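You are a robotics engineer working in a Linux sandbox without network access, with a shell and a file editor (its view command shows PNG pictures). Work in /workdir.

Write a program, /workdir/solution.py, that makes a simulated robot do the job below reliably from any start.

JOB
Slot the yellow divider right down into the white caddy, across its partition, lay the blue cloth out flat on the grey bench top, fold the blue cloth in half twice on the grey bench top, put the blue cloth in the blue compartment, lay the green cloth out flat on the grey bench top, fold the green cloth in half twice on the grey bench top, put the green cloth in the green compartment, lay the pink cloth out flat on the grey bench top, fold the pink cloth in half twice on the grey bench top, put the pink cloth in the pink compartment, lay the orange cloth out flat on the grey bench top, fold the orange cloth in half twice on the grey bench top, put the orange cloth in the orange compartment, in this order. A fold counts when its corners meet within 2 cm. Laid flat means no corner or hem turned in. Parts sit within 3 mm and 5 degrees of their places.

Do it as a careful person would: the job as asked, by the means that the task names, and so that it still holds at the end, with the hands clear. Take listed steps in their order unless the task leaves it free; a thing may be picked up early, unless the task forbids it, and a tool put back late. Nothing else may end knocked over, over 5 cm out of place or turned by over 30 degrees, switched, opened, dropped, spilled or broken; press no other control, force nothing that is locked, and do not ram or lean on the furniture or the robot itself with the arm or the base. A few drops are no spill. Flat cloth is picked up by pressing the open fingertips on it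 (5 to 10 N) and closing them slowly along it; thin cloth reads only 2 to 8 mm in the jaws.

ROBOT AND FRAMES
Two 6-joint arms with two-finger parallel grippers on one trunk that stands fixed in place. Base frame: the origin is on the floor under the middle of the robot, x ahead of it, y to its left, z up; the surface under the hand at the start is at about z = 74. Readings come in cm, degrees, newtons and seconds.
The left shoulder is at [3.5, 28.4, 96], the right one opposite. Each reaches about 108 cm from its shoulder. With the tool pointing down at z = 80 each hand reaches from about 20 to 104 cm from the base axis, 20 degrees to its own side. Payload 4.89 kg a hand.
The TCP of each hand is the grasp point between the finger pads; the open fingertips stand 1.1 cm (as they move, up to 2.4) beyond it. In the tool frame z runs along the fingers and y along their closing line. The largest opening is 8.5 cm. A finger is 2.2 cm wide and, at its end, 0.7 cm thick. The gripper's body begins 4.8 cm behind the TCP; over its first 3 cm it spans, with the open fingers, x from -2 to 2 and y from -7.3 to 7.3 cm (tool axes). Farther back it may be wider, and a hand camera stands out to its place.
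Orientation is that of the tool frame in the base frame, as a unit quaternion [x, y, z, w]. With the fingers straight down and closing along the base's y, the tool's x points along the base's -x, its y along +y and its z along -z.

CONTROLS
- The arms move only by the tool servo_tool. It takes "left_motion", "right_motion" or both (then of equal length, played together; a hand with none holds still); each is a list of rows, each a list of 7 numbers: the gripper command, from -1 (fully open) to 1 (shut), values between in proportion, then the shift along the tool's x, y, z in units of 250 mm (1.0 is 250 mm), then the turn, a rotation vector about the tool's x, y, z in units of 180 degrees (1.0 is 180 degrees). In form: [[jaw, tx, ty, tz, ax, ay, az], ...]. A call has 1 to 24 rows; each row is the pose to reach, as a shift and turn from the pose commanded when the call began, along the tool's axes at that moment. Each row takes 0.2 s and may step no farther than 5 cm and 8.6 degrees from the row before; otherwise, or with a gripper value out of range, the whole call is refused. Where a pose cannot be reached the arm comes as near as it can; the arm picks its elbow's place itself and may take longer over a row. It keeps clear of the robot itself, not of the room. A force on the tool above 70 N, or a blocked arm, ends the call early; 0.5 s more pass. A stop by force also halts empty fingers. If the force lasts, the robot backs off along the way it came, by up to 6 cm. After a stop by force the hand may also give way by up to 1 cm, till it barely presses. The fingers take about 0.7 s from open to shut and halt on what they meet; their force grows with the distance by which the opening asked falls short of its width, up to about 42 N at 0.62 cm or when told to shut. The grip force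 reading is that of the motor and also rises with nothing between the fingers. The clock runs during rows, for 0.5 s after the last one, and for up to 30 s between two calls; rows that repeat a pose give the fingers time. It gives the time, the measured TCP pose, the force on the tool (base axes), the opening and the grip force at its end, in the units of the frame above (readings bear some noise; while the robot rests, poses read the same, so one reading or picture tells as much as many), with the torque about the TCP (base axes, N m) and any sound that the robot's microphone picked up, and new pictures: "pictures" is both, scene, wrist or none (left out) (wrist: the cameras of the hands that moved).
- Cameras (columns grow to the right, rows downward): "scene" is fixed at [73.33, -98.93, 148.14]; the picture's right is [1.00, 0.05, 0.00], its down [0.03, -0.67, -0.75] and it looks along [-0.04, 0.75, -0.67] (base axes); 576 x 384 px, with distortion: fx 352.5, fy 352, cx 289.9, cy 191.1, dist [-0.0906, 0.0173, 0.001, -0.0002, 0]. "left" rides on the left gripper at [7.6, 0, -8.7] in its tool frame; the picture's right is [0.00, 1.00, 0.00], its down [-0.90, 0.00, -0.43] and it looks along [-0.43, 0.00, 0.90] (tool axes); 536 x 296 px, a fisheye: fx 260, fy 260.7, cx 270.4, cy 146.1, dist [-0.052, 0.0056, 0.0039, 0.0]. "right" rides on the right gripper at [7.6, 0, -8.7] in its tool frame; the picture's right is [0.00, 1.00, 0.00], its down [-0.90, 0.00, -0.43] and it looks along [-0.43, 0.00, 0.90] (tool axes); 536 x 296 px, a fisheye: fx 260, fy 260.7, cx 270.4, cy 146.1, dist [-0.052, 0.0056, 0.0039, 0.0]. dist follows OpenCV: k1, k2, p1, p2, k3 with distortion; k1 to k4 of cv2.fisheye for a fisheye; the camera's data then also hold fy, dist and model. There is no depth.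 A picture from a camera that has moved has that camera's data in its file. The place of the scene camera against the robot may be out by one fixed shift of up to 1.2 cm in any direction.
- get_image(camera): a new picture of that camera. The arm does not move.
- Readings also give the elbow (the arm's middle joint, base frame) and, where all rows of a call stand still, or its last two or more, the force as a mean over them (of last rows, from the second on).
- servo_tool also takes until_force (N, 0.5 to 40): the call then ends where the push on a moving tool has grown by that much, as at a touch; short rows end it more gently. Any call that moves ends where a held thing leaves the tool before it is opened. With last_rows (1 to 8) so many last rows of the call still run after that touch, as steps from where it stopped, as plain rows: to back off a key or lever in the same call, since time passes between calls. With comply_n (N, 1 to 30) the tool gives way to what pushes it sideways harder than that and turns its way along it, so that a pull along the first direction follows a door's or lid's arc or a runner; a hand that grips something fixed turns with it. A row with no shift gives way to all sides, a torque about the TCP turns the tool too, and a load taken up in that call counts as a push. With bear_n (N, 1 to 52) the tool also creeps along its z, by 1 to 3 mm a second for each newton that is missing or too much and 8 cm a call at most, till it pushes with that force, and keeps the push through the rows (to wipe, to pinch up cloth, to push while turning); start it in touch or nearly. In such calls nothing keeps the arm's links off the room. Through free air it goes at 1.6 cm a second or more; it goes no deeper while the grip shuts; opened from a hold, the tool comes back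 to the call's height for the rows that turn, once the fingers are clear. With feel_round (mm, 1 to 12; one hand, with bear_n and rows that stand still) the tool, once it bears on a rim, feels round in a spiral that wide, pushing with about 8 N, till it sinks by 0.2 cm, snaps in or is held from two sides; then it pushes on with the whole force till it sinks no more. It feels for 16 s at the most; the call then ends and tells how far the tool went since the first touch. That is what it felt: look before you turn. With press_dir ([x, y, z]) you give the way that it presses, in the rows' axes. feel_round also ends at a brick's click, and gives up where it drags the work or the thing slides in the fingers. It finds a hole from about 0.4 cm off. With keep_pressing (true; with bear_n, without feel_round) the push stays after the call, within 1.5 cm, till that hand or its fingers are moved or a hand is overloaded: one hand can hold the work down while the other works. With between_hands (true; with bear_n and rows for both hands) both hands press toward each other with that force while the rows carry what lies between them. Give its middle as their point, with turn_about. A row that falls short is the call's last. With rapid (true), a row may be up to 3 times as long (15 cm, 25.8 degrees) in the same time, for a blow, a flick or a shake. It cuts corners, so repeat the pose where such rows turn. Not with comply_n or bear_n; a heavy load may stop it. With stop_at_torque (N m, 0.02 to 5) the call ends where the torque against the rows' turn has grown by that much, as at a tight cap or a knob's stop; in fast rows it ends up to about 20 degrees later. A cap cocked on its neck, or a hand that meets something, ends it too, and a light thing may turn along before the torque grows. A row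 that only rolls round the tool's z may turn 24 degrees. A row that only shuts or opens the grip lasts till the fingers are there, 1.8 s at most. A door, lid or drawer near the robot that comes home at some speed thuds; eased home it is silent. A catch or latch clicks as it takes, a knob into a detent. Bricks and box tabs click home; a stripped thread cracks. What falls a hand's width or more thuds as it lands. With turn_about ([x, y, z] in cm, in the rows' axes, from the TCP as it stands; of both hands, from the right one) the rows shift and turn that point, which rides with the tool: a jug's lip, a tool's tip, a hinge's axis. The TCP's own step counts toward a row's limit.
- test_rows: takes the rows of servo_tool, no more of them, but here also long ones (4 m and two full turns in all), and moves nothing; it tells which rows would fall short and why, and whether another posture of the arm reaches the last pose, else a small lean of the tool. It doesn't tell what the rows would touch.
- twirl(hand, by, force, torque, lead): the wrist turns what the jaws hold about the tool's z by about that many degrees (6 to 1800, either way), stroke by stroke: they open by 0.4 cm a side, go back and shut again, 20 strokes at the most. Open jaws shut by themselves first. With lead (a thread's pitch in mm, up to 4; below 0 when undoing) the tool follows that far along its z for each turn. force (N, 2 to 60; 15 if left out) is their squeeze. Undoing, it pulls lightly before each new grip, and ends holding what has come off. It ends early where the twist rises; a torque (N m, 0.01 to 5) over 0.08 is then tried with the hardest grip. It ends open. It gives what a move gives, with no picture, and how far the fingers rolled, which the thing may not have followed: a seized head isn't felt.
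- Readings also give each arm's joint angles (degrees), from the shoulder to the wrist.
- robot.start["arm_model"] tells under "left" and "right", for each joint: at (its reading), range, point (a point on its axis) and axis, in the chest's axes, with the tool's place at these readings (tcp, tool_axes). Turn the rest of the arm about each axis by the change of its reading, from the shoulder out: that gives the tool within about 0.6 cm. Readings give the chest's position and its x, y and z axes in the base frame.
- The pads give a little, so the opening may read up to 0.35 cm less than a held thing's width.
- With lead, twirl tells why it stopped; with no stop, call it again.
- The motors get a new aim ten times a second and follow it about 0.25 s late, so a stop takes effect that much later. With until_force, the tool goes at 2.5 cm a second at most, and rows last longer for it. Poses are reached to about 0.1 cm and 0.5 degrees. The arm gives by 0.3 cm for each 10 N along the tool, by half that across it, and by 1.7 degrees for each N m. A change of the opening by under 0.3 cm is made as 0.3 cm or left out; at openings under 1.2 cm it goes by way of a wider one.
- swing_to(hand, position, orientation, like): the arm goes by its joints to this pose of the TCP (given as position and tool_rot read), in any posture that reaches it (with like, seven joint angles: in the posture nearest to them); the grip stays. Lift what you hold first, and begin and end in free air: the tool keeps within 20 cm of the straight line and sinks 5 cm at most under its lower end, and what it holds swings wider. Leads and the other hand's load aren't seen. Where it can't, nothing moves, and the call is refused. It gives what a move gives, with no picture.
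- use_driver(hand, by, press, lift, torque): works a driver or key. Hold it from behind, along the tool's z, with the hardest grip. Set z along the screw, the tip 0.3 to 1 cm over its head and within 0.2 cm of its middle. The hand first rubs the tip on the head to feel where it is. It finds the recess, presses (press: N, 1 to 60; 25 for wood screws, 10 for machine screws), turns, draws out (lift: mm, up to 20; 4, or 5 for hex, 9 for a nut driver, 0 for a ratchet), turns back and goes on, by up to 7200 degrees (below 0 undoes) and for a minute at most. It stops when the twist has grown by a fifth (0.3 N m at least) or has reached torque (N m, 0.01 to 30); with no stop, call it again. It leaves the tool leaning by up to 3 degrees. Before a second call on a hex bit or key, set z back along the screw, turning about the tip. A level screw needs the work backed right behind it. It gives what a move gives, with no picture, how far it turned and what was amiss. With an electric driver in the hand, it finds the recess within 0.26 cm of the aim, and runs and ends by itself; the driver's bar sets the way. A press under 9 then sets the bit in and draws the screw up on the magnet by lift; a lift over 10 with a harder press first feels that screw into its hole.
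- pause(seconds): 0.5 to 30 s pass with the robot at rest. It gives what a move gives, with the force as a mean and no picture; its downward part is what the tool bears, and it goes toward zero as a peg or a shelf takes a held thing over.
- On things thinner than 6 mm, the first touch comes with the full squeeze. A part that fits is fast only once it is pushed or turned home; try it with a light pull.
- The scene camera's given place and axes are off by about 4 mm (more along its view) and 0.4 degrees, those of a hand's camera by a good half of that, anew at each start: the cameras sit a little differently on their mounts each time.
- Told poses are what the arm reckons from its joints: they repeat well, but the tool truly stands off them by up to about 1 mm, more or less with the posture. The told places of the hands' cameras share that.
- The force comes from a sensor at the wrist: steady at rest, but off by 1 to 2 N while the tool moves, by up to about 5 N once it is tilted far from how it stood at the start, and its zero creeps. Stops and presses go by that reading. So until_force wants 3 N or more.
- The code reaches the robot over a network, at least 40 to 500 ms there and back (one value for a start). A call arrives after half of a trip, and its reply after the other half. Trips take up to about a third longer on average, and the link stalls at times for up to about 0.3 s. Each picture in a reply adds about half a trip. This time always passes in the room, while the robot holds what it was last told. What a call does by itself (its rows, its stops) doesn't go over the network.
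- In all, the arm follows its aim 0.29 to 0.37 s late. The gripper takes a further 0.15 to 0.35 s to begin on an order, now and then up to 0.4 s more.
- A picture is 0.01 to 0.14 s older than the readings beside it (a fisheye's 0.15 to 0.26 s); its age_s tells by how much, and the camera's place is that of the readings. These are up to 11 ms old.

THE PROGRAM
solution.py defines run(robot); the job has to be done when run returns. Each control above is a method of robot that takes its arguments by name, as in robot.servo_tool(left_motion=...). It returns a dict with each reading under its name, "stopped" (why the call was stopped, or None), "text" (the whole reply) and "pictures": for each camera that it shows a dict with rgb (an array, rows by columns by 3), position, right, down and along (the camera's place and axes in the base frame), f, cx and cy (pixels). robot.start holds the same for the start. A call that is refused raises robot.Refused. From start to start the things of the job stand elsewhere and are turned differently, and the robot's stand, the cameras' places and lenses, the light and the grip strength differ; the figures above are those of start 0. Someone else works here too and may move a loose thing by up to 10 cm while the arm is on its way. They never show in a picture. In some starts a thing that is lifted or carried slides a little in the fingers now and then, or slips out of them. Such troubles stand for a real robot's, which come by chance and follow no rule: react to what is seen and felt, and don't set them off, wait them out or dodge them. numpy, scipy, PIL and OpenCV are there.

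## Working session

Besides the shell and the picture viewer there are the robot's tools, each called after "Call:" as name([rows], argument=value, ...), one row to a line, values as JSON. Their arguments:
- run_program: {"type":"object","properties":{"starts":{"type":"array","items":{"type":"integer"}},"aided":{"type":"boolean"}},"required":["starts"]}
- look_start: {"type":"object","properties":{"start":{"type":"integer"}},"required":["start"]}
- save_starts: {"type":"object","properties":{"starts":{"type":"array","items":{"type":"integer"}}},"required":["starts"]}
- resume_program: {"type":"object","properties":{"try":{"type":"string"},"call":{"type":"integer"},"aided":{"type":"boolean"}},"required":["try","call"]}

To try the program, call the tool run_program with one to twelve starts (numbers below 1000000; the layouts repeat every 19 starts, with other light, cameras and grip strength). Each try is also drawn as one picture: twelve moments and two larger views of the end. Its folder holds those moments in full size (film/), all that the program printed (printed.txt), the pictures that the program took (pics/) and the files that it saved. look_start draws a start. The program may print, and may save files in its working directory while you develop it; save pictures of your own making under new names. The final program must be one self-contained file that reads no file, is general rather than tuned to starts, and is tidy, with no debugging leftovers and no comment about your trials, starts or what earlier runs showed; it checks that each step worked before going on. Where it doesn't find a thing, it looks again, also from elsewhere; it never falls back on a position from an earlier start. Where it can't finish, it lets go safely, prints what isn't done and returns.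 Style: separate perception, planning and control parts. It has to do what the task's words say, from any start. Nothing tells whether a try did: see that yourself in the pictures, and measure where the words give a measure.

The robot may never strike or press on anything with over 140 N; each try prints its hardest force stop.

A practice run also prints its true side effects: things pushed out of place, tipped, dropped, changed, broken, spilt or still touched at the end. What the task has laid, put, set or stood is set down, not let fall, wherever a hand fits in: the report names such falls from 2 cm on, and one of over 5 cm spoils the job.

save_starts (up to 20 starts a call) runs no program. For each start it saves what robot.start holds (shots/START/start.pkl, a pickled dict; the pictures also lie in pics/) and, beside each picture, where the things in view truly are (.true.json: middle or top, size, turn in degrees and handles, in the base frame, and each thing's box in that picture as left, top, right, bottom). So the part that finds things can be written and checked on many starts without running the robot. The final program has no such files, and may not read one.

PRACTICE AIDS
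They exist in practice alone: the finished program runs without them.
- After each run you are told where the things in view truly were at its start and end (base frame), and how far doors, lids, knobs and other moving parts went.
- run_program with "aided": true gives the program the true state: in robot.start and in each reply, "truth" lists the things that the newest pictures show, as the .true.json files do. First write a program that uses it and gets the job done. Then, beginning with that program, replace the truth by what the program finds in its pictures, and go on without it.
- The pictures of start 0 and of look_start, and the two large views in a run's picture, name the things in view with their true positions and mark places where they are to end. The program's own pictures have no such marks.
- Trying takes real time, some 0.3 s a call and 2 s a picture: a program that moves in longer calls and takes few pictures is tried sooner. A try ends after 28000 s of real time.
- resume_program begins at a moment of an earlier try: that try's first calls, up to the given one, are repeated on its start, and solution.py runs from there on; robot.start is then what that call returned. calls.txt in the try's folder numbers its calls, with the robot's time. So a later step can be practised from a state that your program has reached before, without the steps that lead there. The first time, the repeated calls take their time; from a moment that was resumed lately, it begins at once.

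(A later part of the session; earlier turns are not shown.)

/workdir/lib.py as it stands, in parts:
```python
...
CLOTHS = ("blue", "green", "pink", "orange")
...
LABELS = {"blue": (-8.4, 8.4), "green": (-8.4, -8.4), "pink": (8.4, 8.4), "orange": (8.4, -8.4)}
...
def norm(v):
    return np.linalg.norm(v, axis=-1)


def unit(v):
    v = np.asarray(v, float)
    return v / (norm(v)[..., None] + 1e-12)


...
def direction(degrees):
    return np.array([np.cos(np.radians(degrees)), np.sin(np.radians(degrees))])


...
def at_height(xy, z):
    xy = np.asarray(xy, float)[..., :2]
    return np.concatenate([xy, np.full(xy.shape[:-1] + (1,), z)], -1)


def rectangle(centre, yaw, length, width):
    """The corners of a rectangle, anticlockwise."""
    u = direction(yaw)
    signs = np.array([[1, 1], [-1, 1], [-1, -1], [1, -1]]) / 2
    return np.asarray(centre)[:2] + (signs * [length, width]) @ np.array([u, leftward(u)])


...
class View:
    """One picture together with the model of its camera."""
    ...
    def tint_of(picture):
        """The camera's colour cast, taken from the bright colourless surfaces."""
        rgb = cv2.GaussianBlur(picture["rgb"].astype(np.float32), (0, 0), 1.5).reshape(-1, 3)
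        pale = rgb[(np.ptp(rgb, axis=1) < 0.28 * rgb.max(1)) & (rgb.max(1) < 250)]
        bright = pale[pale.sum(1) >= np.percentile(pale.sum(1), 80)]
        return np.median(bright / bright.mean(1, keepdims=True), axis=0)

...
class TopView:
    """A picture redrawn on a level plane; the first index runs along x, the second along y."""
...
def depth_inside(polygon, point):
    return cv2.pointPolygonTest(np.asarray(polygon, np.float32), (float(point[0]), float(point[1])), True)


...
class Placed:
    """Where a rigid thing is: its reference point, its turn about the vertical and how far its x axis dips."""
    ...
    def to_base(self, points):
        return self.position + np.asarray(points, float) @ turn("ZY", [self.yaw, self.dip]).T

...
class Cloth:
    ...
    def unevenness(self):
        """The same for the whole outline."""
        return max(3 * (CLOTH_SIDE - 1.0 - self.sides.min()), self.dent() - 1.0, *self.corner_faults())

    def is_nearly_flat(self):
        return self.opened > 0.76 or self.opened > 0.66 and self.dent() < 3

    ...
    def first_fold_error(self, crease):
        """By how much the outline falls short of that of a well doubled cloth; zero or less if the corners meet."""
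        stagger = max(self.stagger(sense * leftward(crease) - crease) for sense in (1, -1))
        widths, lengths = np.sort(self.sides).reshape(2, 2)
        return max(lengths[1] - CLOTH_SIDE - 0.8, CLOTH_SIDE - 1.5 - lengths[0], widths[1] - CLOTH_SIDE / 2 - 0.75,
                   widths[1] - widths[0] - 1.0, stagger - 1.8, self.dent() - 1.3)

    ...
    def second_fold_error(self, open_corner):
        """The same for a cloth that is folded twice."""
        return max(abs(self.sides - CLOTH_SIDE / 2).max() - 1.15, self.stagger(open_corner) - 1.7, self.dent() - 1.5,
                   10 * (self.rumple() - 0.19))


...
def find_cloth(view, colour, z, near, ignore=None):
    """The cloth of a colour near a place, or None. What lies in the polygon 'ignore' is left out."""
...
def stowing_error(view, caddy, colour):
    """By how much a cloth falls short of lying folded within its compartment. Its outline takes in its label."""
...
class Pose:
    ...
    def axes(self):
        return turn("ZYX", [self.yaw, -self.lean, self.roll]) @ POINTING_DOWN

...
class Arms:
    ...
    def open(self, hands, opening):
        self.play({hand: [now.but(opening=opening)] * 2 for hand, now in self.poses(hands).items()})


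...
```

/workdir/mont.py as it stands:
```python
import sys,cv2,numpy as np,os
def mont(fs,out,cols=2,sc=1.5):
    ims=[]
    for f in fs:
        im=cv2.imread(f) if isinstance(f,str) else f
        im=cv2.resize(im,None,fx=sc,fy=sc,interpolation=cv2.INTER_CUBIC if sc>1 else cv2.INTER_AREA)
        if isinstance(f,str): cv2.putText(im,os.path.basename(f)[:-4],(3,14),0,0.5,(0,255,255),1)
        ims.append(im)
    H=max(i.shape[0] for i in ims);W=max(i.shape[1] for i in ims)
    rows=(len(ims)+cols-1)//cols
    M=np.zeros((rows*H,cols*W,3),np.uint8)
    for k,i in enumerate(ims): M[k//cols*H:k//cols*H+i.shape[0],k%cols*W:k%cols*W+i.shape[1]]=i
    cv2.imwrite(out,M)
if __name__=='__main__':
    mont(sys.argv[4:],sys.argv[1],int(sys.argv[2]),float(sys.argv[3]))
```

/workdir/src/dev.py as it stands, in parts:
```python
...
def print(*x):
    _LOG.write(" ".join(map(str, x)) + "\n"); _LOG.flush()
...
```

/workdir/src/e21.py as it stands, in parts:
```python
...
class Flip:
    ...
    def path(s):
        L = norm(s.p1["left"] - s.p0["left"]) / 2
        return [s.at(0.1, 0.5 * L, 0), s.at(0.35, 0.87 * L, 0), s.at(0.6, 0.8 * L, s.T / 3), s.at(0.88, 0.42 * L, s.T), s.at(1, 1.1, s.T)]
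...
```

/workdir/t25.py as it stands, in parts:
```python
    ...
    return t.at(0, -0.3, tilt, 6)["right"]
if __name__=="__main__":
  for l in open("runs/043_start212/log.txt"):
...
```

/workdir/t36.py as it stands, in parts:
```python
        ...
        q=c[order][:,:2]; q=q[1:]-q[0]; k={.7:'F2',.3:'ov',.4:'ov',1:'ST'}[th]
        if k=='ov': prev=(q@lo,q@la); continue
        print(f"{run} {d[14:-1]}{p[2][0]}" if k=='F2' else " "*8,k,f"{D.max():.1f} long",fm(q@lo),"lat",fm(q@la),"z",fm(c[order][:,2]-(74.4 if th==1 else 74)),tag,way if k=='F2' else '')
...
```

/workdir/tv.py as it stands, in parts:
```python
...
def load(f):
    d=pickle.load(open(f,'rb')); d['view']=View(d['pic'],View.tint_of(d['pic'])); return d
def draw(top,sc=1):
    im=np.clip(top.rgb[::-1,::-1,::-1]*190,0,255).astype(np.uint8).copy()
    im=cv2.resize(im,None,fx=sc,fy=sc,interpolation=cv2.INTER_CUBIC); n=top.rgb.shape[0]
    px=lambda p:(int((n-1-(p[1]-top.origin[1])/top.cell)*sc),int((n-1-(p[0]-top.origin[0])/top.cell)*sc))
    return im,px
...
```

```bash
cd /workdir; ls runs/053_start286; cat runs/053_start286/pics/073_right.json; ls runs/053_start286/pics | grep png | tr '\n' ' '; cat tv.py; cat runs/053_start286/printed.txt
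```

```text
calls.txt
film
film.png
pics
printed.txt
solution.py
000_left.png 000_right.png 000_scene.png 001_scene.png 003_right.png 006_right.png 008_right.png 011_right.png 013_right.png 020_right.png 025_right.png 038_right.png 049_right.png 051_left.png 054_right.png 070_right.png 072_right.png 088_right.png 101_right.png 114_right.png 121_right.png 139_right.png 141_right.png 154_right.png 161_right.png 173_right.png 181_right.png 189_right.png 194_right.png 197_left.png 208_right.png 210_right.png 223_right.png 230_right.png 246_right.png 258_right.png 265_right.png 277_right.png 284_right.png 292_right.png 297_right.png 299_left.png 310_right.png 322_right.png 328_right.png 344_right.png 346_right.png 358_right.png 364_right.png 375_right.png 382_right.png 390_right.png 395_right.png 397_right.png 411_right.png 413_right.png 424_right.png 436_right.png 447_right.png 454_right.png 469_right.png 475_right.png 477_right.png 488_right.png 494_right.png 505_right.png 512_right.png 519_right.png 525_right.png 527_right.png import sys,pickle,glob,numpy as np,cv2
from lib import *
from mont import mont
def load(f):
    d=pickle.load(open(f,'rb')); d['view']=View(d['pic'],View.tint_of(d['pic'])); return d
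def draw(top,sc=1):
    im=np.clip(top.rgb[::-1,::-1,::-1]*190,0,255).astype(np.uint8).copy()
    im=cv2.resize(im,None,fx=sc,fy=sc,interpolation=cv2.INTER_CUBIC); n=top.rgb.shape[0]
    px=lambda p:(int((n-1-(p[1]-top.origin[1])/top.cell)*sc),int((n-1-(p[0]-top.origin[0])/top.cell)*sc))
    return im,px
def tile(f,cl,half=20,cell=0.125,z=74.5):
    d=load(f); t=d['truth'][cl+' cloth']
    top=TopView(d['view'],z,t['centre'],half,cell); im,px=draw(top)
    for k,c in enumerate(t['own_corners']):
        cv2.circle(im,px(c),3,(0,255,255),1); cv2.putText(im,f"{k}:{c[2]-74:.1f}",px(c),0,0.4,(0,255,255),1)
    cv2.putText(im,f[5:-4],(2,10),0,0.4,(255,255,255),1)
    return im
CAD=lambda t: rectangle(t['white cloth caddy']['centre'],0,35,35) if 'white cloth caddy' in t else None
def ctile(f,cl,half=16,cell=0.12,d=None,label=None):
    d=d or load(f); t=d['truth'][cl+' cloth']
    c=find_cloth(d['view'],cl,74.15,t['centre'],CAD(d['truth']))
    top=TopView(d['view'],74.15,c.middle if c else t['centre'],half,cell); im,px=draw(top)
    for k,p in enumerate(t['own_corners']):
        cv2.circle(im,px(p),4,(0,255,255) if p[2]<74.9 else (255,255,0),1)
    if c:
        for p in c.outline[::3]: cv2.circle(im,px(p),0,(0,0,0),1)
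        for k in c.corners():
            if k.promise>0.03:
                for w in (k.ahead,k.behind): cv2.line(im,px(k.tip),px(k.tip+2.5*w),(0,0,255),1)
                cv2.putText(im,f"{k.promise*100:.0f}",px(k.tip),0,0.45,(0,0,200),1)
    cv2.putText(im,label or f[5:-4]+('' if c and c.whole else ' CUT'),(2,10),0,0.4,(0,0,0),1)
    return im
The blue cloth needs another go: stopped in row 17 (right hand): the held thing left the tool; the commanded pose is now the measured one.
The job is done.cat: runs/053_start286/pics/073_right.json: No such file or directory
```

```bash
cd /workdir && cat runs/053_start286/pics/072_right.json; cat > un.py <<'E'
"""un.py RUN start+letter ... : every picture of that cloth in an unaided try (those that are centred on it), with measures"""
import sys,json,os,re
from tv import *
def pics(d):
    out=[]; tint={}
    for f in sorted(glob.glob(d+'/pics/*.png'),key=lambda f:int(os.path.basename(f).split('_')[0])):
        n,cam=os.path.basename(f)[:-4].split('_')
        if cam=='scene' or int(n)<3: continue
        j=json.load(open(f[:-4]+'.json')); j['rgb']=cv2.imread(f)[...,::-1].copy()
        tint.setdefault(cam,View.tint_of(j)); out.append((int(n),View(j,tint[cam])))
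    return out
OFF=[(0,0),(0,5),(-5,0),(-15,0),(-10,0),(-5,0),(0,10),(5,0),(0,5),(-10,5),(0,0),(0,-5),(-10,0),(5,5),(5,5),(-5,0),(-10,5),(-10,-5),(5,-10)]
def story(run,s):
    cad=Placed(at_height(np.array([64,-42])+OFF[s%19],74.37),0); ig=rectangle(cad.position,0,36,36); k=0; out=[]; seen=False
    for n,v in pics(f'runs/{run}_start{s}'):
        h=v.position[2]-73.92
        if n<45 or v.axes[2,2]>-0.95: continue
        if depth_inside(ig,v.position)>0:
            if abs(h-30)<1:
                cl=min(CLOTHS,key=lambda c:norm(cad.to_base([*LABELS[c],0])[:2]-v.position[:2])); m=cad.to_base([*LABELS[cl],.3])
                out.append((cl,n,'ST',v,find_cloth(v,cl,m[2],m),stowing_error(v,cad,cl)))
            continue
        z=74.62 if h<31 else 74.32 if abs(h-42)<0.7 else 74.07
        cs=[(cl,find_cloth(v,cl,z,v.position[:2],ig)) for cl in CLOTHS]; cs=[x for x in cs if x[1]]
        if not cs: continue
        cl,c=min(cs,key=lambda x:norm(x[1].middle-v.position[:2]))
        if h<31: out.append((cl,n,'F2',v,c,c.second_fold_error(unit([1,-1]))))
        elif abs(h-42)<0.7: out.append((cl,n,'F1',v,c,c.first_fold_error(direction(0))))
        elif abs(h-38)<0.7 and out and out[-1][2] in('F1','F2','ov'): out.append((cl,n,'ov',v,c,0))
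        else: out.append((cl,n,'u' if c.is_nearly_flat() else 'o',v,c,c.unevenness() if c.is_nearly_flat() else c.opened))
    return out
def tile_of(s,n,k,v,c,e,size=100):
    h=16 if c.opened>0.37 or k=='o' else 9; z=dict(ST=74.9,F2=74.62,F1=74.3,ov=74.4).get(k,74.1)
    top=TopView(v,z,c.middle,h,h/size); im,px=draw(top)
    g=cv2.cvtColor(im,cv2.COLOR_BGR2GRAY).astype(float); m=np.median(g[size-30:size+30,size-30:size+30]); im=np.uint8(np.clip(im+1.5*(g-m)[...,None]+25,0,255)).copy()
    cv2.putText(im,f"{s}#{n} {k} {e:.2f}",(2,11),0,0.42,(0,0,255),1); return im
if __name__=='__main__':
    T=[]; last=int(os.environ.get('N',7))
    for a in sys.argv[2:]:
        s=int(re.match(r'\d+',a)[0]); S=story(sys.argv[1],s)
        for l in a.lstrip('0123456789') or 'bgpo':
            R=[r for r in S if r[0][0]==l]; print(s,l,*[f'{r[2]}{r[5]:.2f}' if r[2]!='ov' else '>' for r in R])
            R=R[-last:]; T+=[tile_of(s,*r[1:]) for r in R]+[np.zeros((201,201,3),np.uint8)]*(last-len(R))
    mont(T,'v/a.png',min(last,7),1)
E
python3 un.py 053 286g 287g 288bo 289p
```

```text
{"position": [56.96, 2.46, 116.9], "right": [0.4995, 0.8664, 0.0011], "down": [0.849, -0.4897, 0.1986], "along": [0.1727, -0.0983, -0.9801], "f": 260.0, "cx": 270.4, "cy": 146.1, "fy": 260.7, "dist": [-0.052, 0.0056, 0.0039, 0.0], "model": "fisheye", "age_s": 0.233}286 g o0.24 o0.60 o0.61 u4.52 u-0.31 u-0.29 F1-0.63 > F2-0.27 > ST-0.63
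287 g o0.21 o0.67 u7.29 u0.57 u0.36 u0.36 u0.46 u0.39 u0.52 u0.36 u0.24 u0.18 F1-0.31 > F2-0.62 > ST-0.86
288 b o0.36 o0.34 u8.61 u-0.16 u-0.28 F1-0.50 > F2-0.33 > ST-1.12
288 o o0.38 u0.77 u-0.15 u0.40 u0.55 u-0.14 F1-0.43 > F2-0.70 > ST0.78 o0.33 o0.52 u5.52 u-0.25 u0.06 u-0.01 u0.06 u0.04 F1-0.21 > F2-0.86 > ST-0.95
289 p o0.28 o0.53 u11.34 u9.24 u1.50 u1.25 u1.33 u1.67 u0.25 u-0.16 u-0.04 F1-0.46 > F2-1.07 > > ST-0.50
```

View /workdir/v/a.png

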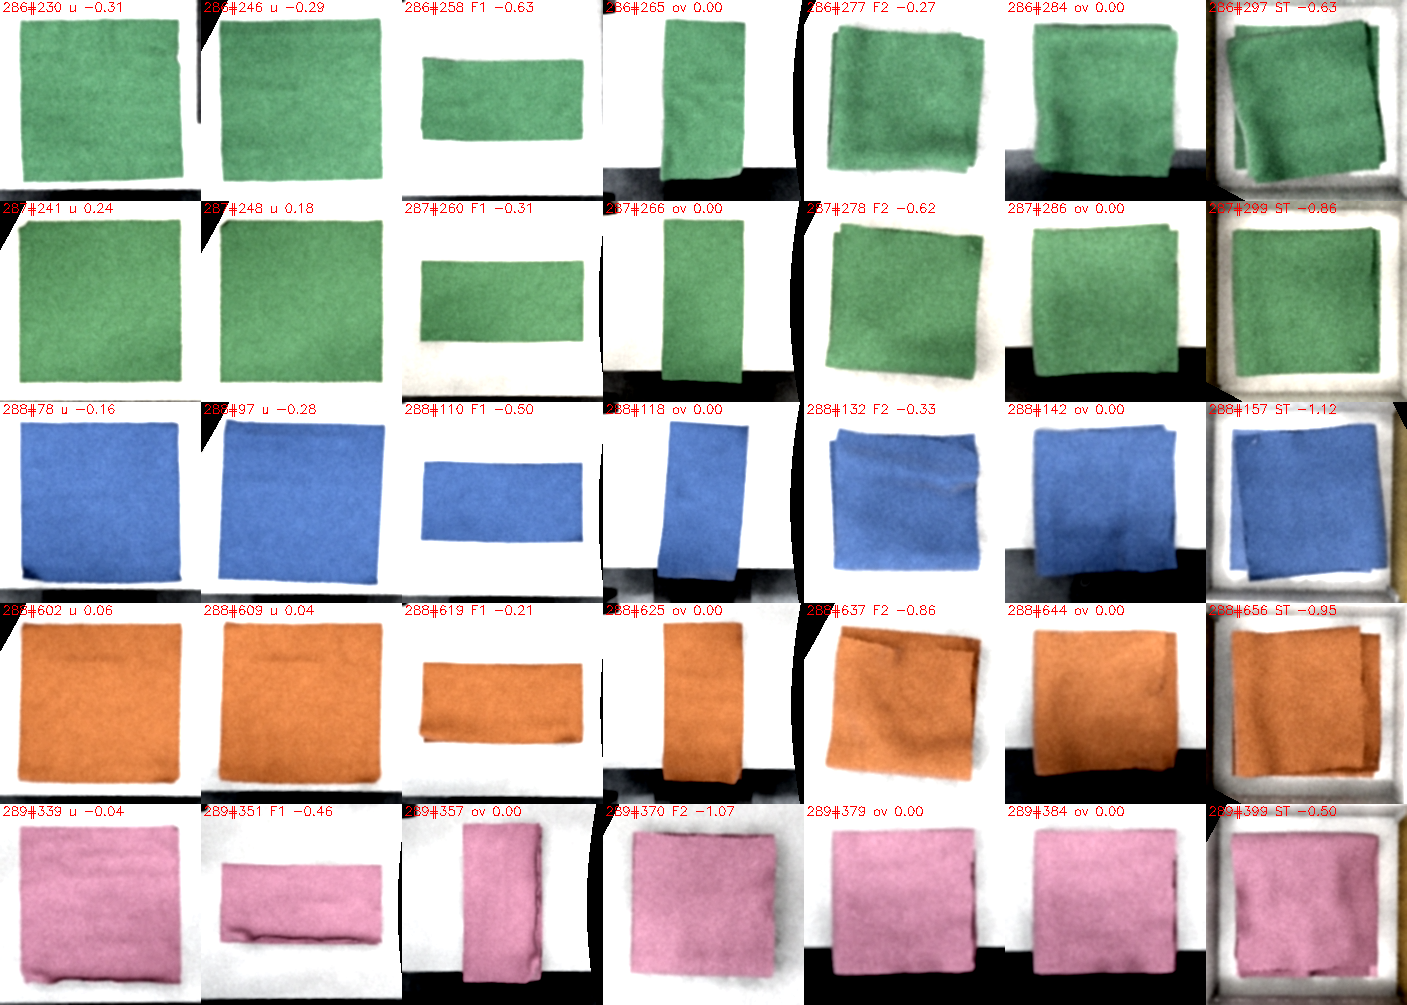

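```bash
cd /workdir && sed -e "s/if k=='ov': prev=(q@lo,q@la); continue/if k=='ov': prev=(q@lo,q@la,c[order][:,2]-74); continue/" -e '/print(f"{run} {d/d' -e "s/        R.setdefault(k,\[\]).*/        if k=='F2': f2=(q@lo,q@la,c[order][:,2]-74)\n        if k=='ST' and prev and D.max()<4: print(tag.split()[-1].ljust(7),tag.split()[0].ljust(5),d[14:-1]+p[2][0],f'{D.max():.1f} F2',fm(f2[0]),fm(f2[1]),f'z{f2[2][3]:.1f} d',fm(q@lo-f2[0]),fm(q@la-f2[1]),fm(c[order][:,2]-74.4)); R.setdefault(tag.split()[-1][:4],[]).append(np.r_[q@lo-f2[0],q@la-f2[1]]); R.setdefault('ST',[]).append(np.r_[q@lo,q@la])/" t36.py > t44.py && python3 t44.py 050 051 052 | sort; grep -n "" runs/053_start288/calls.txt | sed -n '116,122p'; sed -n '264,268p' runs/053_start287/calls.txt; sed -n '263,267p' runs/053_start286/calls.txt
```

```text
ST [-0.0  0.1 -0.5 -0.2 -0.1 -0.2] [ 0.4  0.3  0.4  0.5  0.5  0.5]
to-1 [-0.0 -0.1 -0.4 -0.2 -0.4 -0.4] [ 0.4  0.4  0.5  0.4  0.5  0.6]
to-120  60/0  253o 1.2 F2 [-0.0  0.3  1.2] [-0.2 -0.2 -0.2] z1.4 d [-0.1 -0.2 -0.4] [-0.2 -0.9 -0.8] [ 0.2  0.8  0.9  1.6]
to-121  52/15 269g 1.3 F2 [ 0.1 -0.2 -1.1] [-0.1  0.5 -0.3] z1.9 d [ 0.3  0.2  0.3] [ 0.1  0.3  0.7] [ 0.2  0.4  0.5  1.5]
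to-123  52/15 269g 2.4 F2 [ 0.3 -1.5 -0.9] [-0.1 -1.3 -0.5] z1.0 d [ 1.2  1.1  1.2] [ 1.2  0.9  1.2] [ 0.1  0.4  1.0  0.8]
to-123  52/15 269o 0.7 F2 [-0.4  0.3 -0.3] [-0.1 -0.3 -0.5] z0.9 d [ 0.3 -0.1 -0.2] [-0.0  0.3  0.3] [ 0.1  0.2  0.5  0.8]
to-124  60/0  249g 1.7 F2 [ 0.5 -0.8  0.3] [-0.2 -0.7 -0.1] z1.5 d [-0.2 -0.2 -0.4] [-0.3 -0.7 -0.3] [ 0.1  0.3  0.6  1.1]
to-124  60/0  249o 0.7 F2 [ 0.5  0.0  0.2] [-0.4  0.0 -0.0] z0.9 d [ 0.0 -0.1 -0.4] [ 0.0 -0.3 -0.3] [ 0.2  0.3  0.4  1.1]
to-124  60/0  260g 0.9 F2 [ 0.0 -0.1 -0.6] [ 0.0  0.0  0.2] z1.7 d [ 0.0 -0.1 -0.2] [-0.3 -0.5 -0.6] [ 0.1  0.4  0.6  1.6]
to-124  60/0  284o 0.4 F2 [ 0.2  0.4  0.4] [-0.2  0.2  0.2] z1.1 d [-0.1 -0.4 -0.6] [-0.2 -0.4 -0.4] [ 0.1  0.3  1.1  1.2]
to-125  54/0  275g 1.7 F2 [ 0.1  1.0 -0.2] [-0.2  0.4 -0.5] z1.9 d [ 0.0  0.0 -0.2] [-0.4 -0.8 -0.8] [ 0.1  0.4  0.7  1.5]
to-125  60/0  253g 0.6 F2 [-0.1  0.5  0.5] [ 0.1  0.4  0.3] z1.0 d [-0.1 -0.1 -0.6] [-0.2 -0.5 -0.4] [ 0.1  0.6  0.8  0.9]
to-125  60/0  254g 0.6 F2 [ 0.0  0.1 -0.1] [ 0.0  0.9  0.8] z0.8 d [-0.0 -0.1 -0.3] [-0.2 -0.7 -0.6] [ 0.1  0.3  0.6  0.8]
to-125  60/0  280g 0.9 F2 [-0.0  0.1 -0.3] [-0.2 -0.0 -0.4] z2.1 d [-0.2 -0.2 -0.4] [ 0.0 -0.1 -0.1] [ 0.4  0.8  1.4  1.8]
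to-125  60/0  280o 0.5 F2 [ 0.7  0.5  0.7] [-0.1  0.3  0.5] z0.3 d [-0.3 -0.3 -0.7] [-0.2 -0.4 -0.5] [ 0.1  0.4  0.3  0.5]
to-126  60/0  284g 0.6 F2 [ 0.2  0.7  0.5] [-0.0  0.3  0.2] z0.6 d [-0.2 -0.4 -0.8] [-0.3 -0.8 -0.7] [ 0.1  0.2  0.4  0.8]
to14 [ 0.0 -0.3 -0.5 -0.1 -0.5 -0.4] [ 0.1  0.2  0.2  0.1  0.2  0.3]
to145   60/0  222b 0.8 F2 [-0.2  0.1 -0.2] [ 0.0  0.5  0.4] z1.2 d [ 0.0 -0.0 -0.5] [-0.1 -0.6 -0.4] [ 0.6  0.7  0.9  1.1]
to145   60/0  253b 1.5 F2 [ 0.4  0.3  0.3] [-1.3  0.2  0.1] z0.8 d [-0.1 -0.3 -0.7] [-0.2 -0.5 -0.4] [ 0.5  0.5  0.6  0.8]
to145   60/0  253p 0.4 F2 [ 0.0  0.4  0.2] [ 0.0  0.3  0.3] z0.7 d [ 0.0 -0.3 -0.3] [-0.2 -0.4 -0.6] [ 0.1  0.3  0.5  0.8]
to146   60/0  209b 0.6 F2 [-0.1  0.2 -0.2] [ 0.0  0.5  0.4] z0.7 d [ 0.0 -0.1 -0.3] [-0.2 -0.8 -0.8] [ 0.1  0.6  0.7  0.8]
to146   60/0  216b 0.8 F2 [-0.1  0.6  0.2] [ 0.1  0.1  0.3] z1.1 d [-0.0 -0.5 -0.8] [-0.1 -0.3 -0.2] [ 0.4  0.6  0.7  0.8]
to146   60/0  227b 0.6 F2 [-0.2  0.8  0.4] [ 0.0  0.1  0.1] z0.7 d [ 0.0 -0.8 -1.0] [-0.0 -0.3 -0.3] [ 0.1  0.6  0.7  0.8]
to146   60/0  249p 0.9 F2 [ 0.7  0.5  0.6] [-0.1 -0.1  0.2] z1.1 d [-0.5 -0.2 -0.7] [-0.2 -0.7 -0.8] [ 0.1  0.2  0.4  1.0]
to146   60/0  254b 1.3 F2 [ 0.3  0.8  0.6] [-0.3 -0.1  0.2] z0.4 d [-0.2 -0.2 -0.5] [-0.4 -1.0 -1.1] [ 0.2  0.2  0.5  0.7]
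to146   60/0  260b 0.6 F2 [-0.1  0.4 -0.1] [ 0.0  0.6  0.6] z1.0 d [-0.1 -0.5 -0.5] [-0.0 -0.1 -0.4] [ 0.4  0.6  0.9  1.0]
to146   60/0  260p 0.7 F2 [ 0.1  0.0 -0.1] [-0.1  0.2  0.3] z0.6 d [-0.1 -0.3 -0.4] [-0.1 -0.7 -0.8] [ 0.1  0.3  0.5  0.6]
to146   60/0  280b 0.7 F2 [-0.2  0.5 -0.2] [ 0.1  0.3  0.2] z0.9 d [ 0.0 -0.4 -0.4] [-0.2 -0.4 -0.4] [ 0.1  0.6  0.8  0.9]
to146   60/0  280p 0.8 F2 [-0.1  0.3 -0.2] [-0.1  0.7  0.4] z0.6 d [ 0.0 -0.3 -0.4] [-0.1 -0.5 -0.7] [ 0.1  0.3  0.4  0.6]
to146   60/0  284b 0.7 F2 [ 0.0  0.8  0.3] [ 0.1  0.5  0.5] z0.7 d [ 0.1 -0.5 -0.7] [-0.1 -0.5 -0.4] [ 0.1  0.5  0.6  0.8]
to147   52/15 269p 2.7 F2 [-0.8 -0.2 -1.3] [-2.5 -0.1 -0.8] z1.3 d [ 0.0  0.0 -0.2] [-0.1 -0.2 -0.0] [ 0.1  0.3  0.3  1.3]
to147   60/0  284p 1.2 F2 [-0.7  1.0 -0.0] [-0.2 -0.2  0.1] z0.6 d [ 0.2 -0.6 -0.8] [-0.1 -0.3 -0.5] [ 0.1  0.3  0.6  0.7]
to55    54/8  275b 0.5 F2 [ 0.1 -0.1  0.1] [-0.1  0.1  0.2] z1.1 d [-0.2 -0.4 -0.5] [ 0.0  0.1  0.1] [ 0.1  0.3  0.4  1.1]
to55 [-0.2 -0.4 -0.5  0.0  0.1  0.1] [ 0.0  0.0  0.0  0.0  0.0  0.0]
to56    54/0  218b 1.0 F2 [-0.1  0.7  0.0] [-0.1  0.8  0.7] z0.7 d [-0.1 -0.6 -0.7] [-0.0 -0.1  0.1] [ 0.1  0.4  0.5  0.8]
to56    54/8  283b 0.9 F2 [-0.1  0.4  0.0] [-0.1  0.0 -0.2] z1.3 d [-0.0 -0.3 -0.8] [ 0.1 -0.0  0.5] [ 0.3  0.5  0.7  0.9]
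to56    60/0  249b 1.0 F2 [-0.2  0.4 -0.2] [-0.1  0.3  0.4] z0.8 d [-0.0 -0.6 -0.8] [ 0.0 -0.2 -0.1] [ 0.1  0.5  0.7  0.8]
to56    60/0  249b 1.2 F2 [-0.1  0.2 -0.2] [ 0.0  0.7  0.6] z0.8 d [ 0.0 -0.5 -0.8] [-0.1 -0.2 -0.0] [ 0.3  0.5  0.7  0.8]
to56 [-0.0 -0.5 -0.8 -0.0 -0.1  0.0] [ 0.0  0.1  0.1  0.1  0.1  0.2]
to57    52/15 269b 0.8 F2 [-0.2  1.0  0.6] [-0.1  0.0 -0.3] z0.7 d [ 0.2 -0.4 -0.7] [-0.1  0.1  0.7] [ 0.4  0.5  0.8  0.9]
to57    54/0  264b 0.9 F2 [ 0.5 -0.3 -0.2] [-0.3  0.2 -0.2] z2.0 d [-0.1  0.9 -0.1] [ 0.1 -0.5 -0.2] [ 0.2  0.5  0.6  1.0]
to57 [ 0.1  0.2 -0.4 -0.0 -0.2  0.3] [ 0.2  0.7  0.3  0.1  0.3  0.5]
to58    52/15 250b 1.0 F2 [ 0.3  0.0 -0.1] [-0.3  0.1  0.1] z1.1 d [-0.2 -0.2 -0.5] [ 0.2  0.4  0.5] [ 0.1  0.7  0.6  0.8]
to58 [-0.2 -0.2 -0.5  0.2  0.4  0.5] [ 0.0  0.0  0.0  0.0  0.0  0.0]
116:116 286.3 s servo_tool
117:117 291.9 s servo_tool
118:118 294.6 s servo_tool
119:119 294.7 s get_image
120:120 298.6 s servo_tool
121:121 300.2 s servo_tool
122:122 302.2 s servo_tool
264 688.2 s servo_tool
265 689.4 s servo_tool
266 693.0 s servo_tool
267 693.1 s get_image
268 695.1 s servo_tool
263 684.6 s servo_tool
264 684.8 s get_image
265 685.1 s test_rows
266 690.1 s servo_tool
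267 693.9 s servo_tool
```

```bash
cd /workdir && ls | head -100; wc -l src/*.py solution.py; cat build.sh
```

```text
__pycache__
build.sh
col.py
d1.py
ed.py
film.py
fs.py
hang.py
lg.sh
lib.py
lk.sh
ml.sh
mock.py
mont.py
old
peek.py
pics
pl.py
pl2.py
pv.py
res.sh
rp.py
rr.sh
runs
sheet.py
shots
solution.py
src
start0
t1.py
t10.py
t11.py
t12.py
t13.py
t14.py
t15.py
t16.py
t17.py
t18.py
t19.py
t2.py
t20.py
t21.py
t22.py
t23.py
t24.py
t25.py
t26.py
t27.py
t28.py
t29.py
t3.py
t30.py
t31.py
t32.py
t33.py
t34.py
t35.py
t36.py
t37.py
t38.py
t39.py
t4.py
t40.py
t41.py
t42.py
t43.py
t44.py
t5.py
t6.py
t7.py
t8.py
t9.py
tc.py
tv.py
ty.py
tz.py
un.py
v
ws.py
z.py
zj.py
zz.py
    84 src/base0.py
     1 src/cap.py
    39 src/dev.py
    57 src/dev2.py
     8 src/dev3.py
   119 src/e.py
    20 src/e1.py
    14 src/e10.py
    13 src/e11.py
    12 src/e12.py
    24 src/e13.py
    48 src/e14.py
    68 src/e15.py
    59 src/e16.py
    90 src/e17.py
    93 src/e18.py
    63 src/e19.py
    30 src/e2.py
    83 src/e20.py
    93 src/e21.py
    64 src/e22.py
    48 src/e23.py
    66 src/e24.py
    60 src/e25.py
    53 src/e26.py
    43 src/e27.py
    43 src/e28.py
    48 src/e29.py
    25 src/e3.py
    22 src/e30.py
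    79 src/e31.py
    57 src/e32.py
    60 src/e33.py
   118 src/e34.py
     3 src/e35.py
    13 src/e36.py
    14 src/e37.py
    33 src/e4.py
    39 src/e5.py
    77 src/e6.py
    27 src/e7.py
    36 src/e8.py
    37 src/e9.py
    82 src/ex.py
    25 src/geo.py
    91 src/p0_head.py
   304 src/p1_percep.py
   271 src/p2_cloth.py
   200 src/p3_plan.py
   518 src/p4_clothplan.py
   123 src/p5_control.py
   239 src/p6_hands.py
   316 src/p7_job.py
    54 src/x31.py
    32 src/x32.py
    35 src/x33.py
    93 src/x34.py
  2062 solution.py
  6528 total
#!/bin/bash
cd /workdir
if [ -n "$1" ]; then cat src/p[0-9]*.py src/dev.py src/dev2.py src/dev3.py src/$1 > solution.py; else cat src/p[0-9]*.py > solution.py; fi
cat src/p[0-9]*.py > lib.py
python3 -m py_compile solution.py
```

```bash
cd /workdir && cat src/p7_job.py
```

```text
# ======================================================================================
# The job
# ======================================================================================

class Step:
    def __init__(self, lookout):
        self.lookout, self.hands, self.arms, self.reach = lookout, lookout.hands, lookout.arms, lookout.reach


class DividerStep(Step):
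    """Takes the divider from its stand and slots it into the caddy."""

    name = "slotting the divider into the caddy"

    def do(self):
        divider = None
        for _ in range(5):
            try:
                self.carry_in(divider or self.lookout.see_divider())
            except Trouble as trouble:
                print(f"The divider needs another go: {trouble}.")
            divider = self.feel_in_slot() if self.lookout.caddy else None
            if divider and self.is_home(divider):
                return
        raise Trouble("the divider would not go home")

    def is_home(self, divider):
        ends = divider_seat(self.lookout.caddy).to_own(divider.to_base(DIVIDER_ENDS))
        return abs(ends[:, 2]).max() < 0.3

    def holds(self, view):
        return divider_in_place(view, divider_seat(self.lookout.caddy))

    def carry_in(self, divider):
        """Carries the divider into its slot, or back to where it stood if it doesn't go in."""
        hand, caddy = self.lookout.hand, self.lookout.caddy
        if not divider_in_place(self.lookout.look_from(hand, divider_grip(divider, 3.0).raised(4)), divider):
            raise Trouble("it has been moved")
        try:
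            self.hands.take(hand, divider_grip(divider, 3.0))
            self.hands.carry(hand, slotting(divider_seat(caddy))[0])
            view = self.arms.look(hand)
            if sum(label_in_place(view, caddy, colour) for colour in CLOTHS) < 2:
                raise Trouble("the caddy has been moved")
            if self.hands.slot(hand, divider_seat(caddy)) > 0.6:
                raise Trouble("it has not found its slot")
        except Trouble:
            if self.hands.holding():
                self.hands.put_back(hand, divider_grip(divider))
            raise
        finally:
            self.arms.open([hand], 3.0)

    def feel_in_slot(self):
        """The divider's pose, from a press on either end, if it stands in its slot. Otherwise None."""
        if not self.holds(self.lookout.see_caddy()):
            return None
        hand, seat = self.lookout.hand, divider_seat(self.lookout.caddy)
        tops = seat.to_base(DIVIDER_ENDS + [0, 0, DIVIDER_SIZE[2] / 2])
        near, far = (self.hands.feel(hand, top, seat.yaw - 90 * SIDE[hand], CADDY_HEIGHT + 0.5) - top[2]
                     for top in tops)
        return Placed(seat.to_base([0, 0, (near + far) / 2]), seat.yaw, heading([norm(tops[1] - tops[0]), near - far]))


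class ClothStep(Step):
    """Lays a cloth out, folds it twice and puts it away. Where a part of that turns out badly, it starts afresh."""

    MOST_ATTEMPTS, MOST_MOVES, MOST_TURNS = 8, 90, 3
    PATIENCE = 6  # after so many fruitless spreads with two hands the cloth is hung from one corner

    def __init__(self, lookout, colour):
        super().__init__(lookout)
        self.colour = colour
        self.name = f"laying out, folding and putting away the {colour} cloth"
        self.moves = iter(range(self.MOST_MOVES))
        self.patience = self.PATIENCE
        self.clearings = 3  # how often another cloth may yet be laid aside
        self.leeway = 0.0  # how much of the checks' safety margin is given up
        self.near = None  # where the cloth was last laid down
        self.laid = np.zeros(2)  # the way that it was laid down
        self.shunned = []  # the places where pinching it is of no use
        self.missed = False  # whether a pinch has failed since
        self.dangled = False  # whether the cloth has hung over the bench's edge since
        self.turns = 0  # how often it has been turned over since
        self.smoothings = 0  # after how many of these turns a corner was last stroked out

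    def do(self):
        for attempt in range(self.MOST_ATTEMPTS):
            self.leeway = 0.05 * attempt
            try:
                return self.stow(self.fold_again(self.fold(self.lay_flat())))
            except Trouble as trouble:
                self.recover(trouble)
        raise Trouble(f"the {self.colour} cloth went wrong time after time")

    def holds(self, view):
        return label_covered(view, self.lookout.caddy, self.colour)

    def recover(self, trouble):
        print(f"The {self.colour} cloth needs another go: {trouble}.")
        self.hands.let_go(self.spot())

    def room(self):
        return Room(self.lookout.bench, self.colour)

    def spot(self):
        edge = self.lookout.edge
        return work_spot(self.room(), edge)

    def note_laid(self, spot, way):
        self.lookout.bench.forget(self.colour)
        self.near, self.laid, self.shunned = spot[:2], way, []
        self.missed = self.dangled = False
        self.turns = self.smoothings = 0

    def see(self, height, thickness):
        cloth = self.lookout.see_cloth(self.colour, height, thickness, self.near)
        if cloth is None:
            raise Trouble("it is not on the bench")
        return cloth

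    def berth(self, frame, overhang, planner):
        """A place, fit for a planner's clamping, at which the first side of a frame overhangs the bench's edge."""
        for berth in berths(frame, overhang, self.lookout.edge, self.room(), self.reach, planner):
            if self.hands.find(planner(berth)):
                return berth
        raise Trouble("the arms cannot work at the bench's edge")

    def slide(self, frame, berth):
        self.hands.slide(self.hands.choose(slidings(frame, berth, self.reach, self.lookout.hand)))
        self.lookout.bench.forget(self.colour)
        self.near, self.shunned = berth.mean(0), []

    # ---- laying out ----

    def lay_flat(self):
        """Works at the cloth till nothing is turned in. Gives the flat cloth."""
        limits = (min(checks ** 2 / 80 - 0.02, 1.3) for checks in itertools.count())
        for _ in self.moves:
            try:
                cloth = self.lookout.see_cloth(self.colour, 38 if self.near is None else 48, 0.15, self.near)
                if cloth is None:
                    self.take_out()
                elif self.turns and cloth.is_nearly_flat() and cloth.unevenness() <= next(limits):
                    if cloth.unevenness() > 0.3:
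                        print(f"A corner of the {self.colour} cloth stays creased.")
                    return cloth
                else:
                    self.flatten(cloth)
            except Trouble as trouble:
                self.recover(trouble)
        raise Trouble("it would not lie flat")

    def flatten(self, cloth):
        """Makes the one move that the cloth needs next."""
        if cloth.opened > 0.58:
            self.patience = self.PATIENCE
        if cloth.is_nearly_flat():
            if self.smoothings < self.turns and cloth.corner_faults().max() > 0.15:
                return self.smooth(cloth)
            if not self.dangled:
                return self.dangle(cloth)
            if cloth.near_hem_is_open() and self.turns < self.MOST_TURNS:
                return self.turn_over(cloth)
        if not self.make_room():
            self.spread(cloth, self.spot())

    def spread(self, cloth, spot):
        """A small bite is apt to leave the layers below behind; a large one holds more surely."""
        most_hands = 2 if self.patience > 0 else 1
        opening = LARGE_BITE if cloth.opened > 0.58 or self.missed else SMALL_BITE
        plan = self.hands.choose(
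            spreads(cloth, spot, self.reach, self.room(), self.shunned, self.laid, most_hands, opening))
        try:
            self.hands.spread(plan)
        except Trouble:
            if self.missed:
                empty = [hand for hand in plan.grips if hand not in self.hands.holding(0.04)]
                self.shunned += [plan.grips[hand].xy for hand in empty or plan.grips]
            self.missed = True
            raise
        self.patience = self.patience - 1 if len(plan.grips) == 2 else self.PATIENCE
        self.note_laid(spot, plan.track.way)

    def dangle(self, cloth):
        self.dangled = True
        self.hands.slide(self.hands.choose(danglings(cloth.frame, self.spot(), self.lookout.edge)))

    def turn_over(self, cloth):
        """Lets the far hem fall open, and brings it to the bench's edge."""
        self.turns, self.dangled = self.turns + 1, False
        frame, edge = squared(cloth.frame), self.lookout.edge
        for overhang in Turning.OVERHANGS:
            berth = self.berth(frame, overhang, lambda frame: turnings(frame, edge))
            self.slide(frame, berth)
            frame, plan = berth, self.hands.choose(turnings(berth, edge))
            if self.hands.clamp(plan):
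                self.near = self.near + [overhang + 3, 0]
                return self.hands.put_down(plan)
        self.turns = self.MOST_TURNS
        raise Trouble("the fingers would not get hold of its hem")

    def smooth(self, cloth):
        self.smoothings = self.turns
        self.hands.slide(self.hands.choose(smoothings(cloth.frame, np.argmax(cloth.corner_faults()), self.reach)))

    def make_room(self):
        """Lays another cloth aside if it lies where this one is to be laid out. Gives whether there was one."""
        spot = self.spot()
        others = set(self.lookout.bench.cloths_in(rectangle(spot, 0, CLOTH_SIDE, CLOTH_SIDE))) - {self.colour}
        if not others or self.clearings == 0:
            return False
        self.clearings -= 1
        other = ClothStep(self.lookout, min(others))
        cloth, room = other.see(42, 0.15), other.room()
        plan = self.hands.choose(spreads(cloth, spot, self.reach, room, [], other.laid, 1, LARGE_BITE))
        self.hands.pinch(plan.grips)
        self.arms.follow(plan.ascent(self.reach)[:1], step=4)
        self.hands.let_go(place_aside(spot, room))
        self.lookout.look_down(spot[:2] + [15, 0], 48)
        return True

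    def take_out(self):
        """Takes the cloth out of the caddy and lays it on the bench."""
        view, spot = self.lookout.see_caddy(), self.spot()
        caddy = self.lookout.caddy
        for place in places_in_caddy(view, caddy, self.colour):
            if all(norm(place[:2] - tried) > 2 for tried in self.shunned):
                self.shunned.append(place[:2])
                bites = [Bite(place, direction(yaw), direction(yaw + 90), LARGE_BITE)
                         for yaw in (caddy.yaw, caddy.yaw + 90)]
                plan = self.hands.choose(one_hand_spreads(bites, spot, self.reach, self.room()))
                self.hands.spread(plan)
                self.lookout.bare_labels.add(self.colour)
                return self.note_laid(spot, plan.track.way)
        raise Trouble("it is nowhere to be seen")

    # ---- folding and putting away ----

    def fold(self, flat):
        spot = self.spot()
        plan = self.hands.choose(first_folds(flat.frame, spot, self.lookout.edge))
        self.hands.fold(plan)
        self.note_laid(plan.track.origin[:2] - plan.free / 2 * plan.track.way, plan.track.way)
        cloth = self.see(42, 0.4)
        self.shunned = list(cloth.frame[2:])
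        if cloth.first_fold_error(self.laid) > self.leeway:
            raise Trouble("the corners of the first fold don't meet")
        return cloth

    def slide_out(self, frame, berth):
        """Slides the folded cloth till it lies at a berth. Gives its frame there."""
        for _ in range(3):
            self.slide(frame, berth)
            frame = unbent(self.see(38, 0.3).frame, berth)
            if has_berthed(frame, berth):
                return frame
        raise Trouble("it would not slide to the bench's edge")

    def take_at_edge(self, frame, overhangs, planner):
        """Slides the folded cloth out over the bench's edge and lifts it there. Gives the planner's plan for that."""
        for overhang in overhangs:
            frame = self.slide_out(frame, self.berth(frame, overhang, planner))
            plan = self.hands.choose(planner(frame))
            if self.hands.clamp(plan):
                return plan
        raise Trouble("the fingers would not get hold of all its layers")

    def fold_again(self, doubled):
        """Gives the direction in which the cloth's four own corners then lie."""
        side, edge = SIDE[self.lookout.hand], self.lookout.edge
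        plan = self.take_at_edge(np.roll(doubled.frame, -int(side), 0), Flipping.OVERHANGS,
                                 lambda frame: second_folds(frame, edge, direction(90 * side)))
        self.hands.put_down(plan)
        self.note_laid(self.near + [CLOTH_SIDE / 4, 0], direction(180))
        self.patience = 0
        return unit([1, side])

    def stow(self, open_corner):
        hand, caddy = self.lookout.hand, self.lookout.caddy
        cloth = self.see(30, 0.7)
        if cloth.second_fold_error(open_corner) > self.leeway:
            raise Trouble("the corners of the second fold don't meet")
        frame = np.roll(cloth.frame, HANDS.index(hand) - np.argmax(cloth.frame @ open_corner), 0)
        plan = self.take_at_edge(frame, Stowing.OVERHANGS,
                                 lambda frame: stowings(frame, self.lookout.edge, hand, caddy, self.colour, self.reach))
        view = self.arms.look(hand)
        if not any(label_in_place(view, caddy, colour) for colour in CLOTHS):
            self.hands.let_go(self.spot())
            self.lookout.see_caddy()
            raise Trouble("the caddy has been moved")
        self.hands.put_down(plan)
        self.lookout.bench.forget(self.colour)
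        self.lookout.bare_labels.discard(self.colour)
        view = self.lookout.look_down(caddy.to_base([*LABELS[self.colour], 0])[:2], 30)
        if stowing_error(view, caddy, self.colour) > 2 * self.leeway:
            self.take_out()
            raise Trouble("it did not stay folded in its compartment")


def run(robot):
    lookout = Lookout(Hands(Arms(robot), Reach(robot.start)))
    steps = [DividerStep(lookout)] + [ClothStep(lookout, colour) for colour in CLOTHS]
    done = []
    try:
        for step in steps:
            step.do()
            done.append(step)
        view = lookout.see_caddy()
        done = [step for step in steps if step.holds(view)]
    except Trouble as trouble:
        print(f"Giving up: {trouble}.")
    with contextlib.suppress(Trouble):
        lookout.hands.travel(lookout.reach.with_rests({}, lookout.arms.poses()))
    undone = [step.name for step in steps if step not in done]
    print("Not done: " + "; ".join(undone) + "." if undone else "The job is done.")
```

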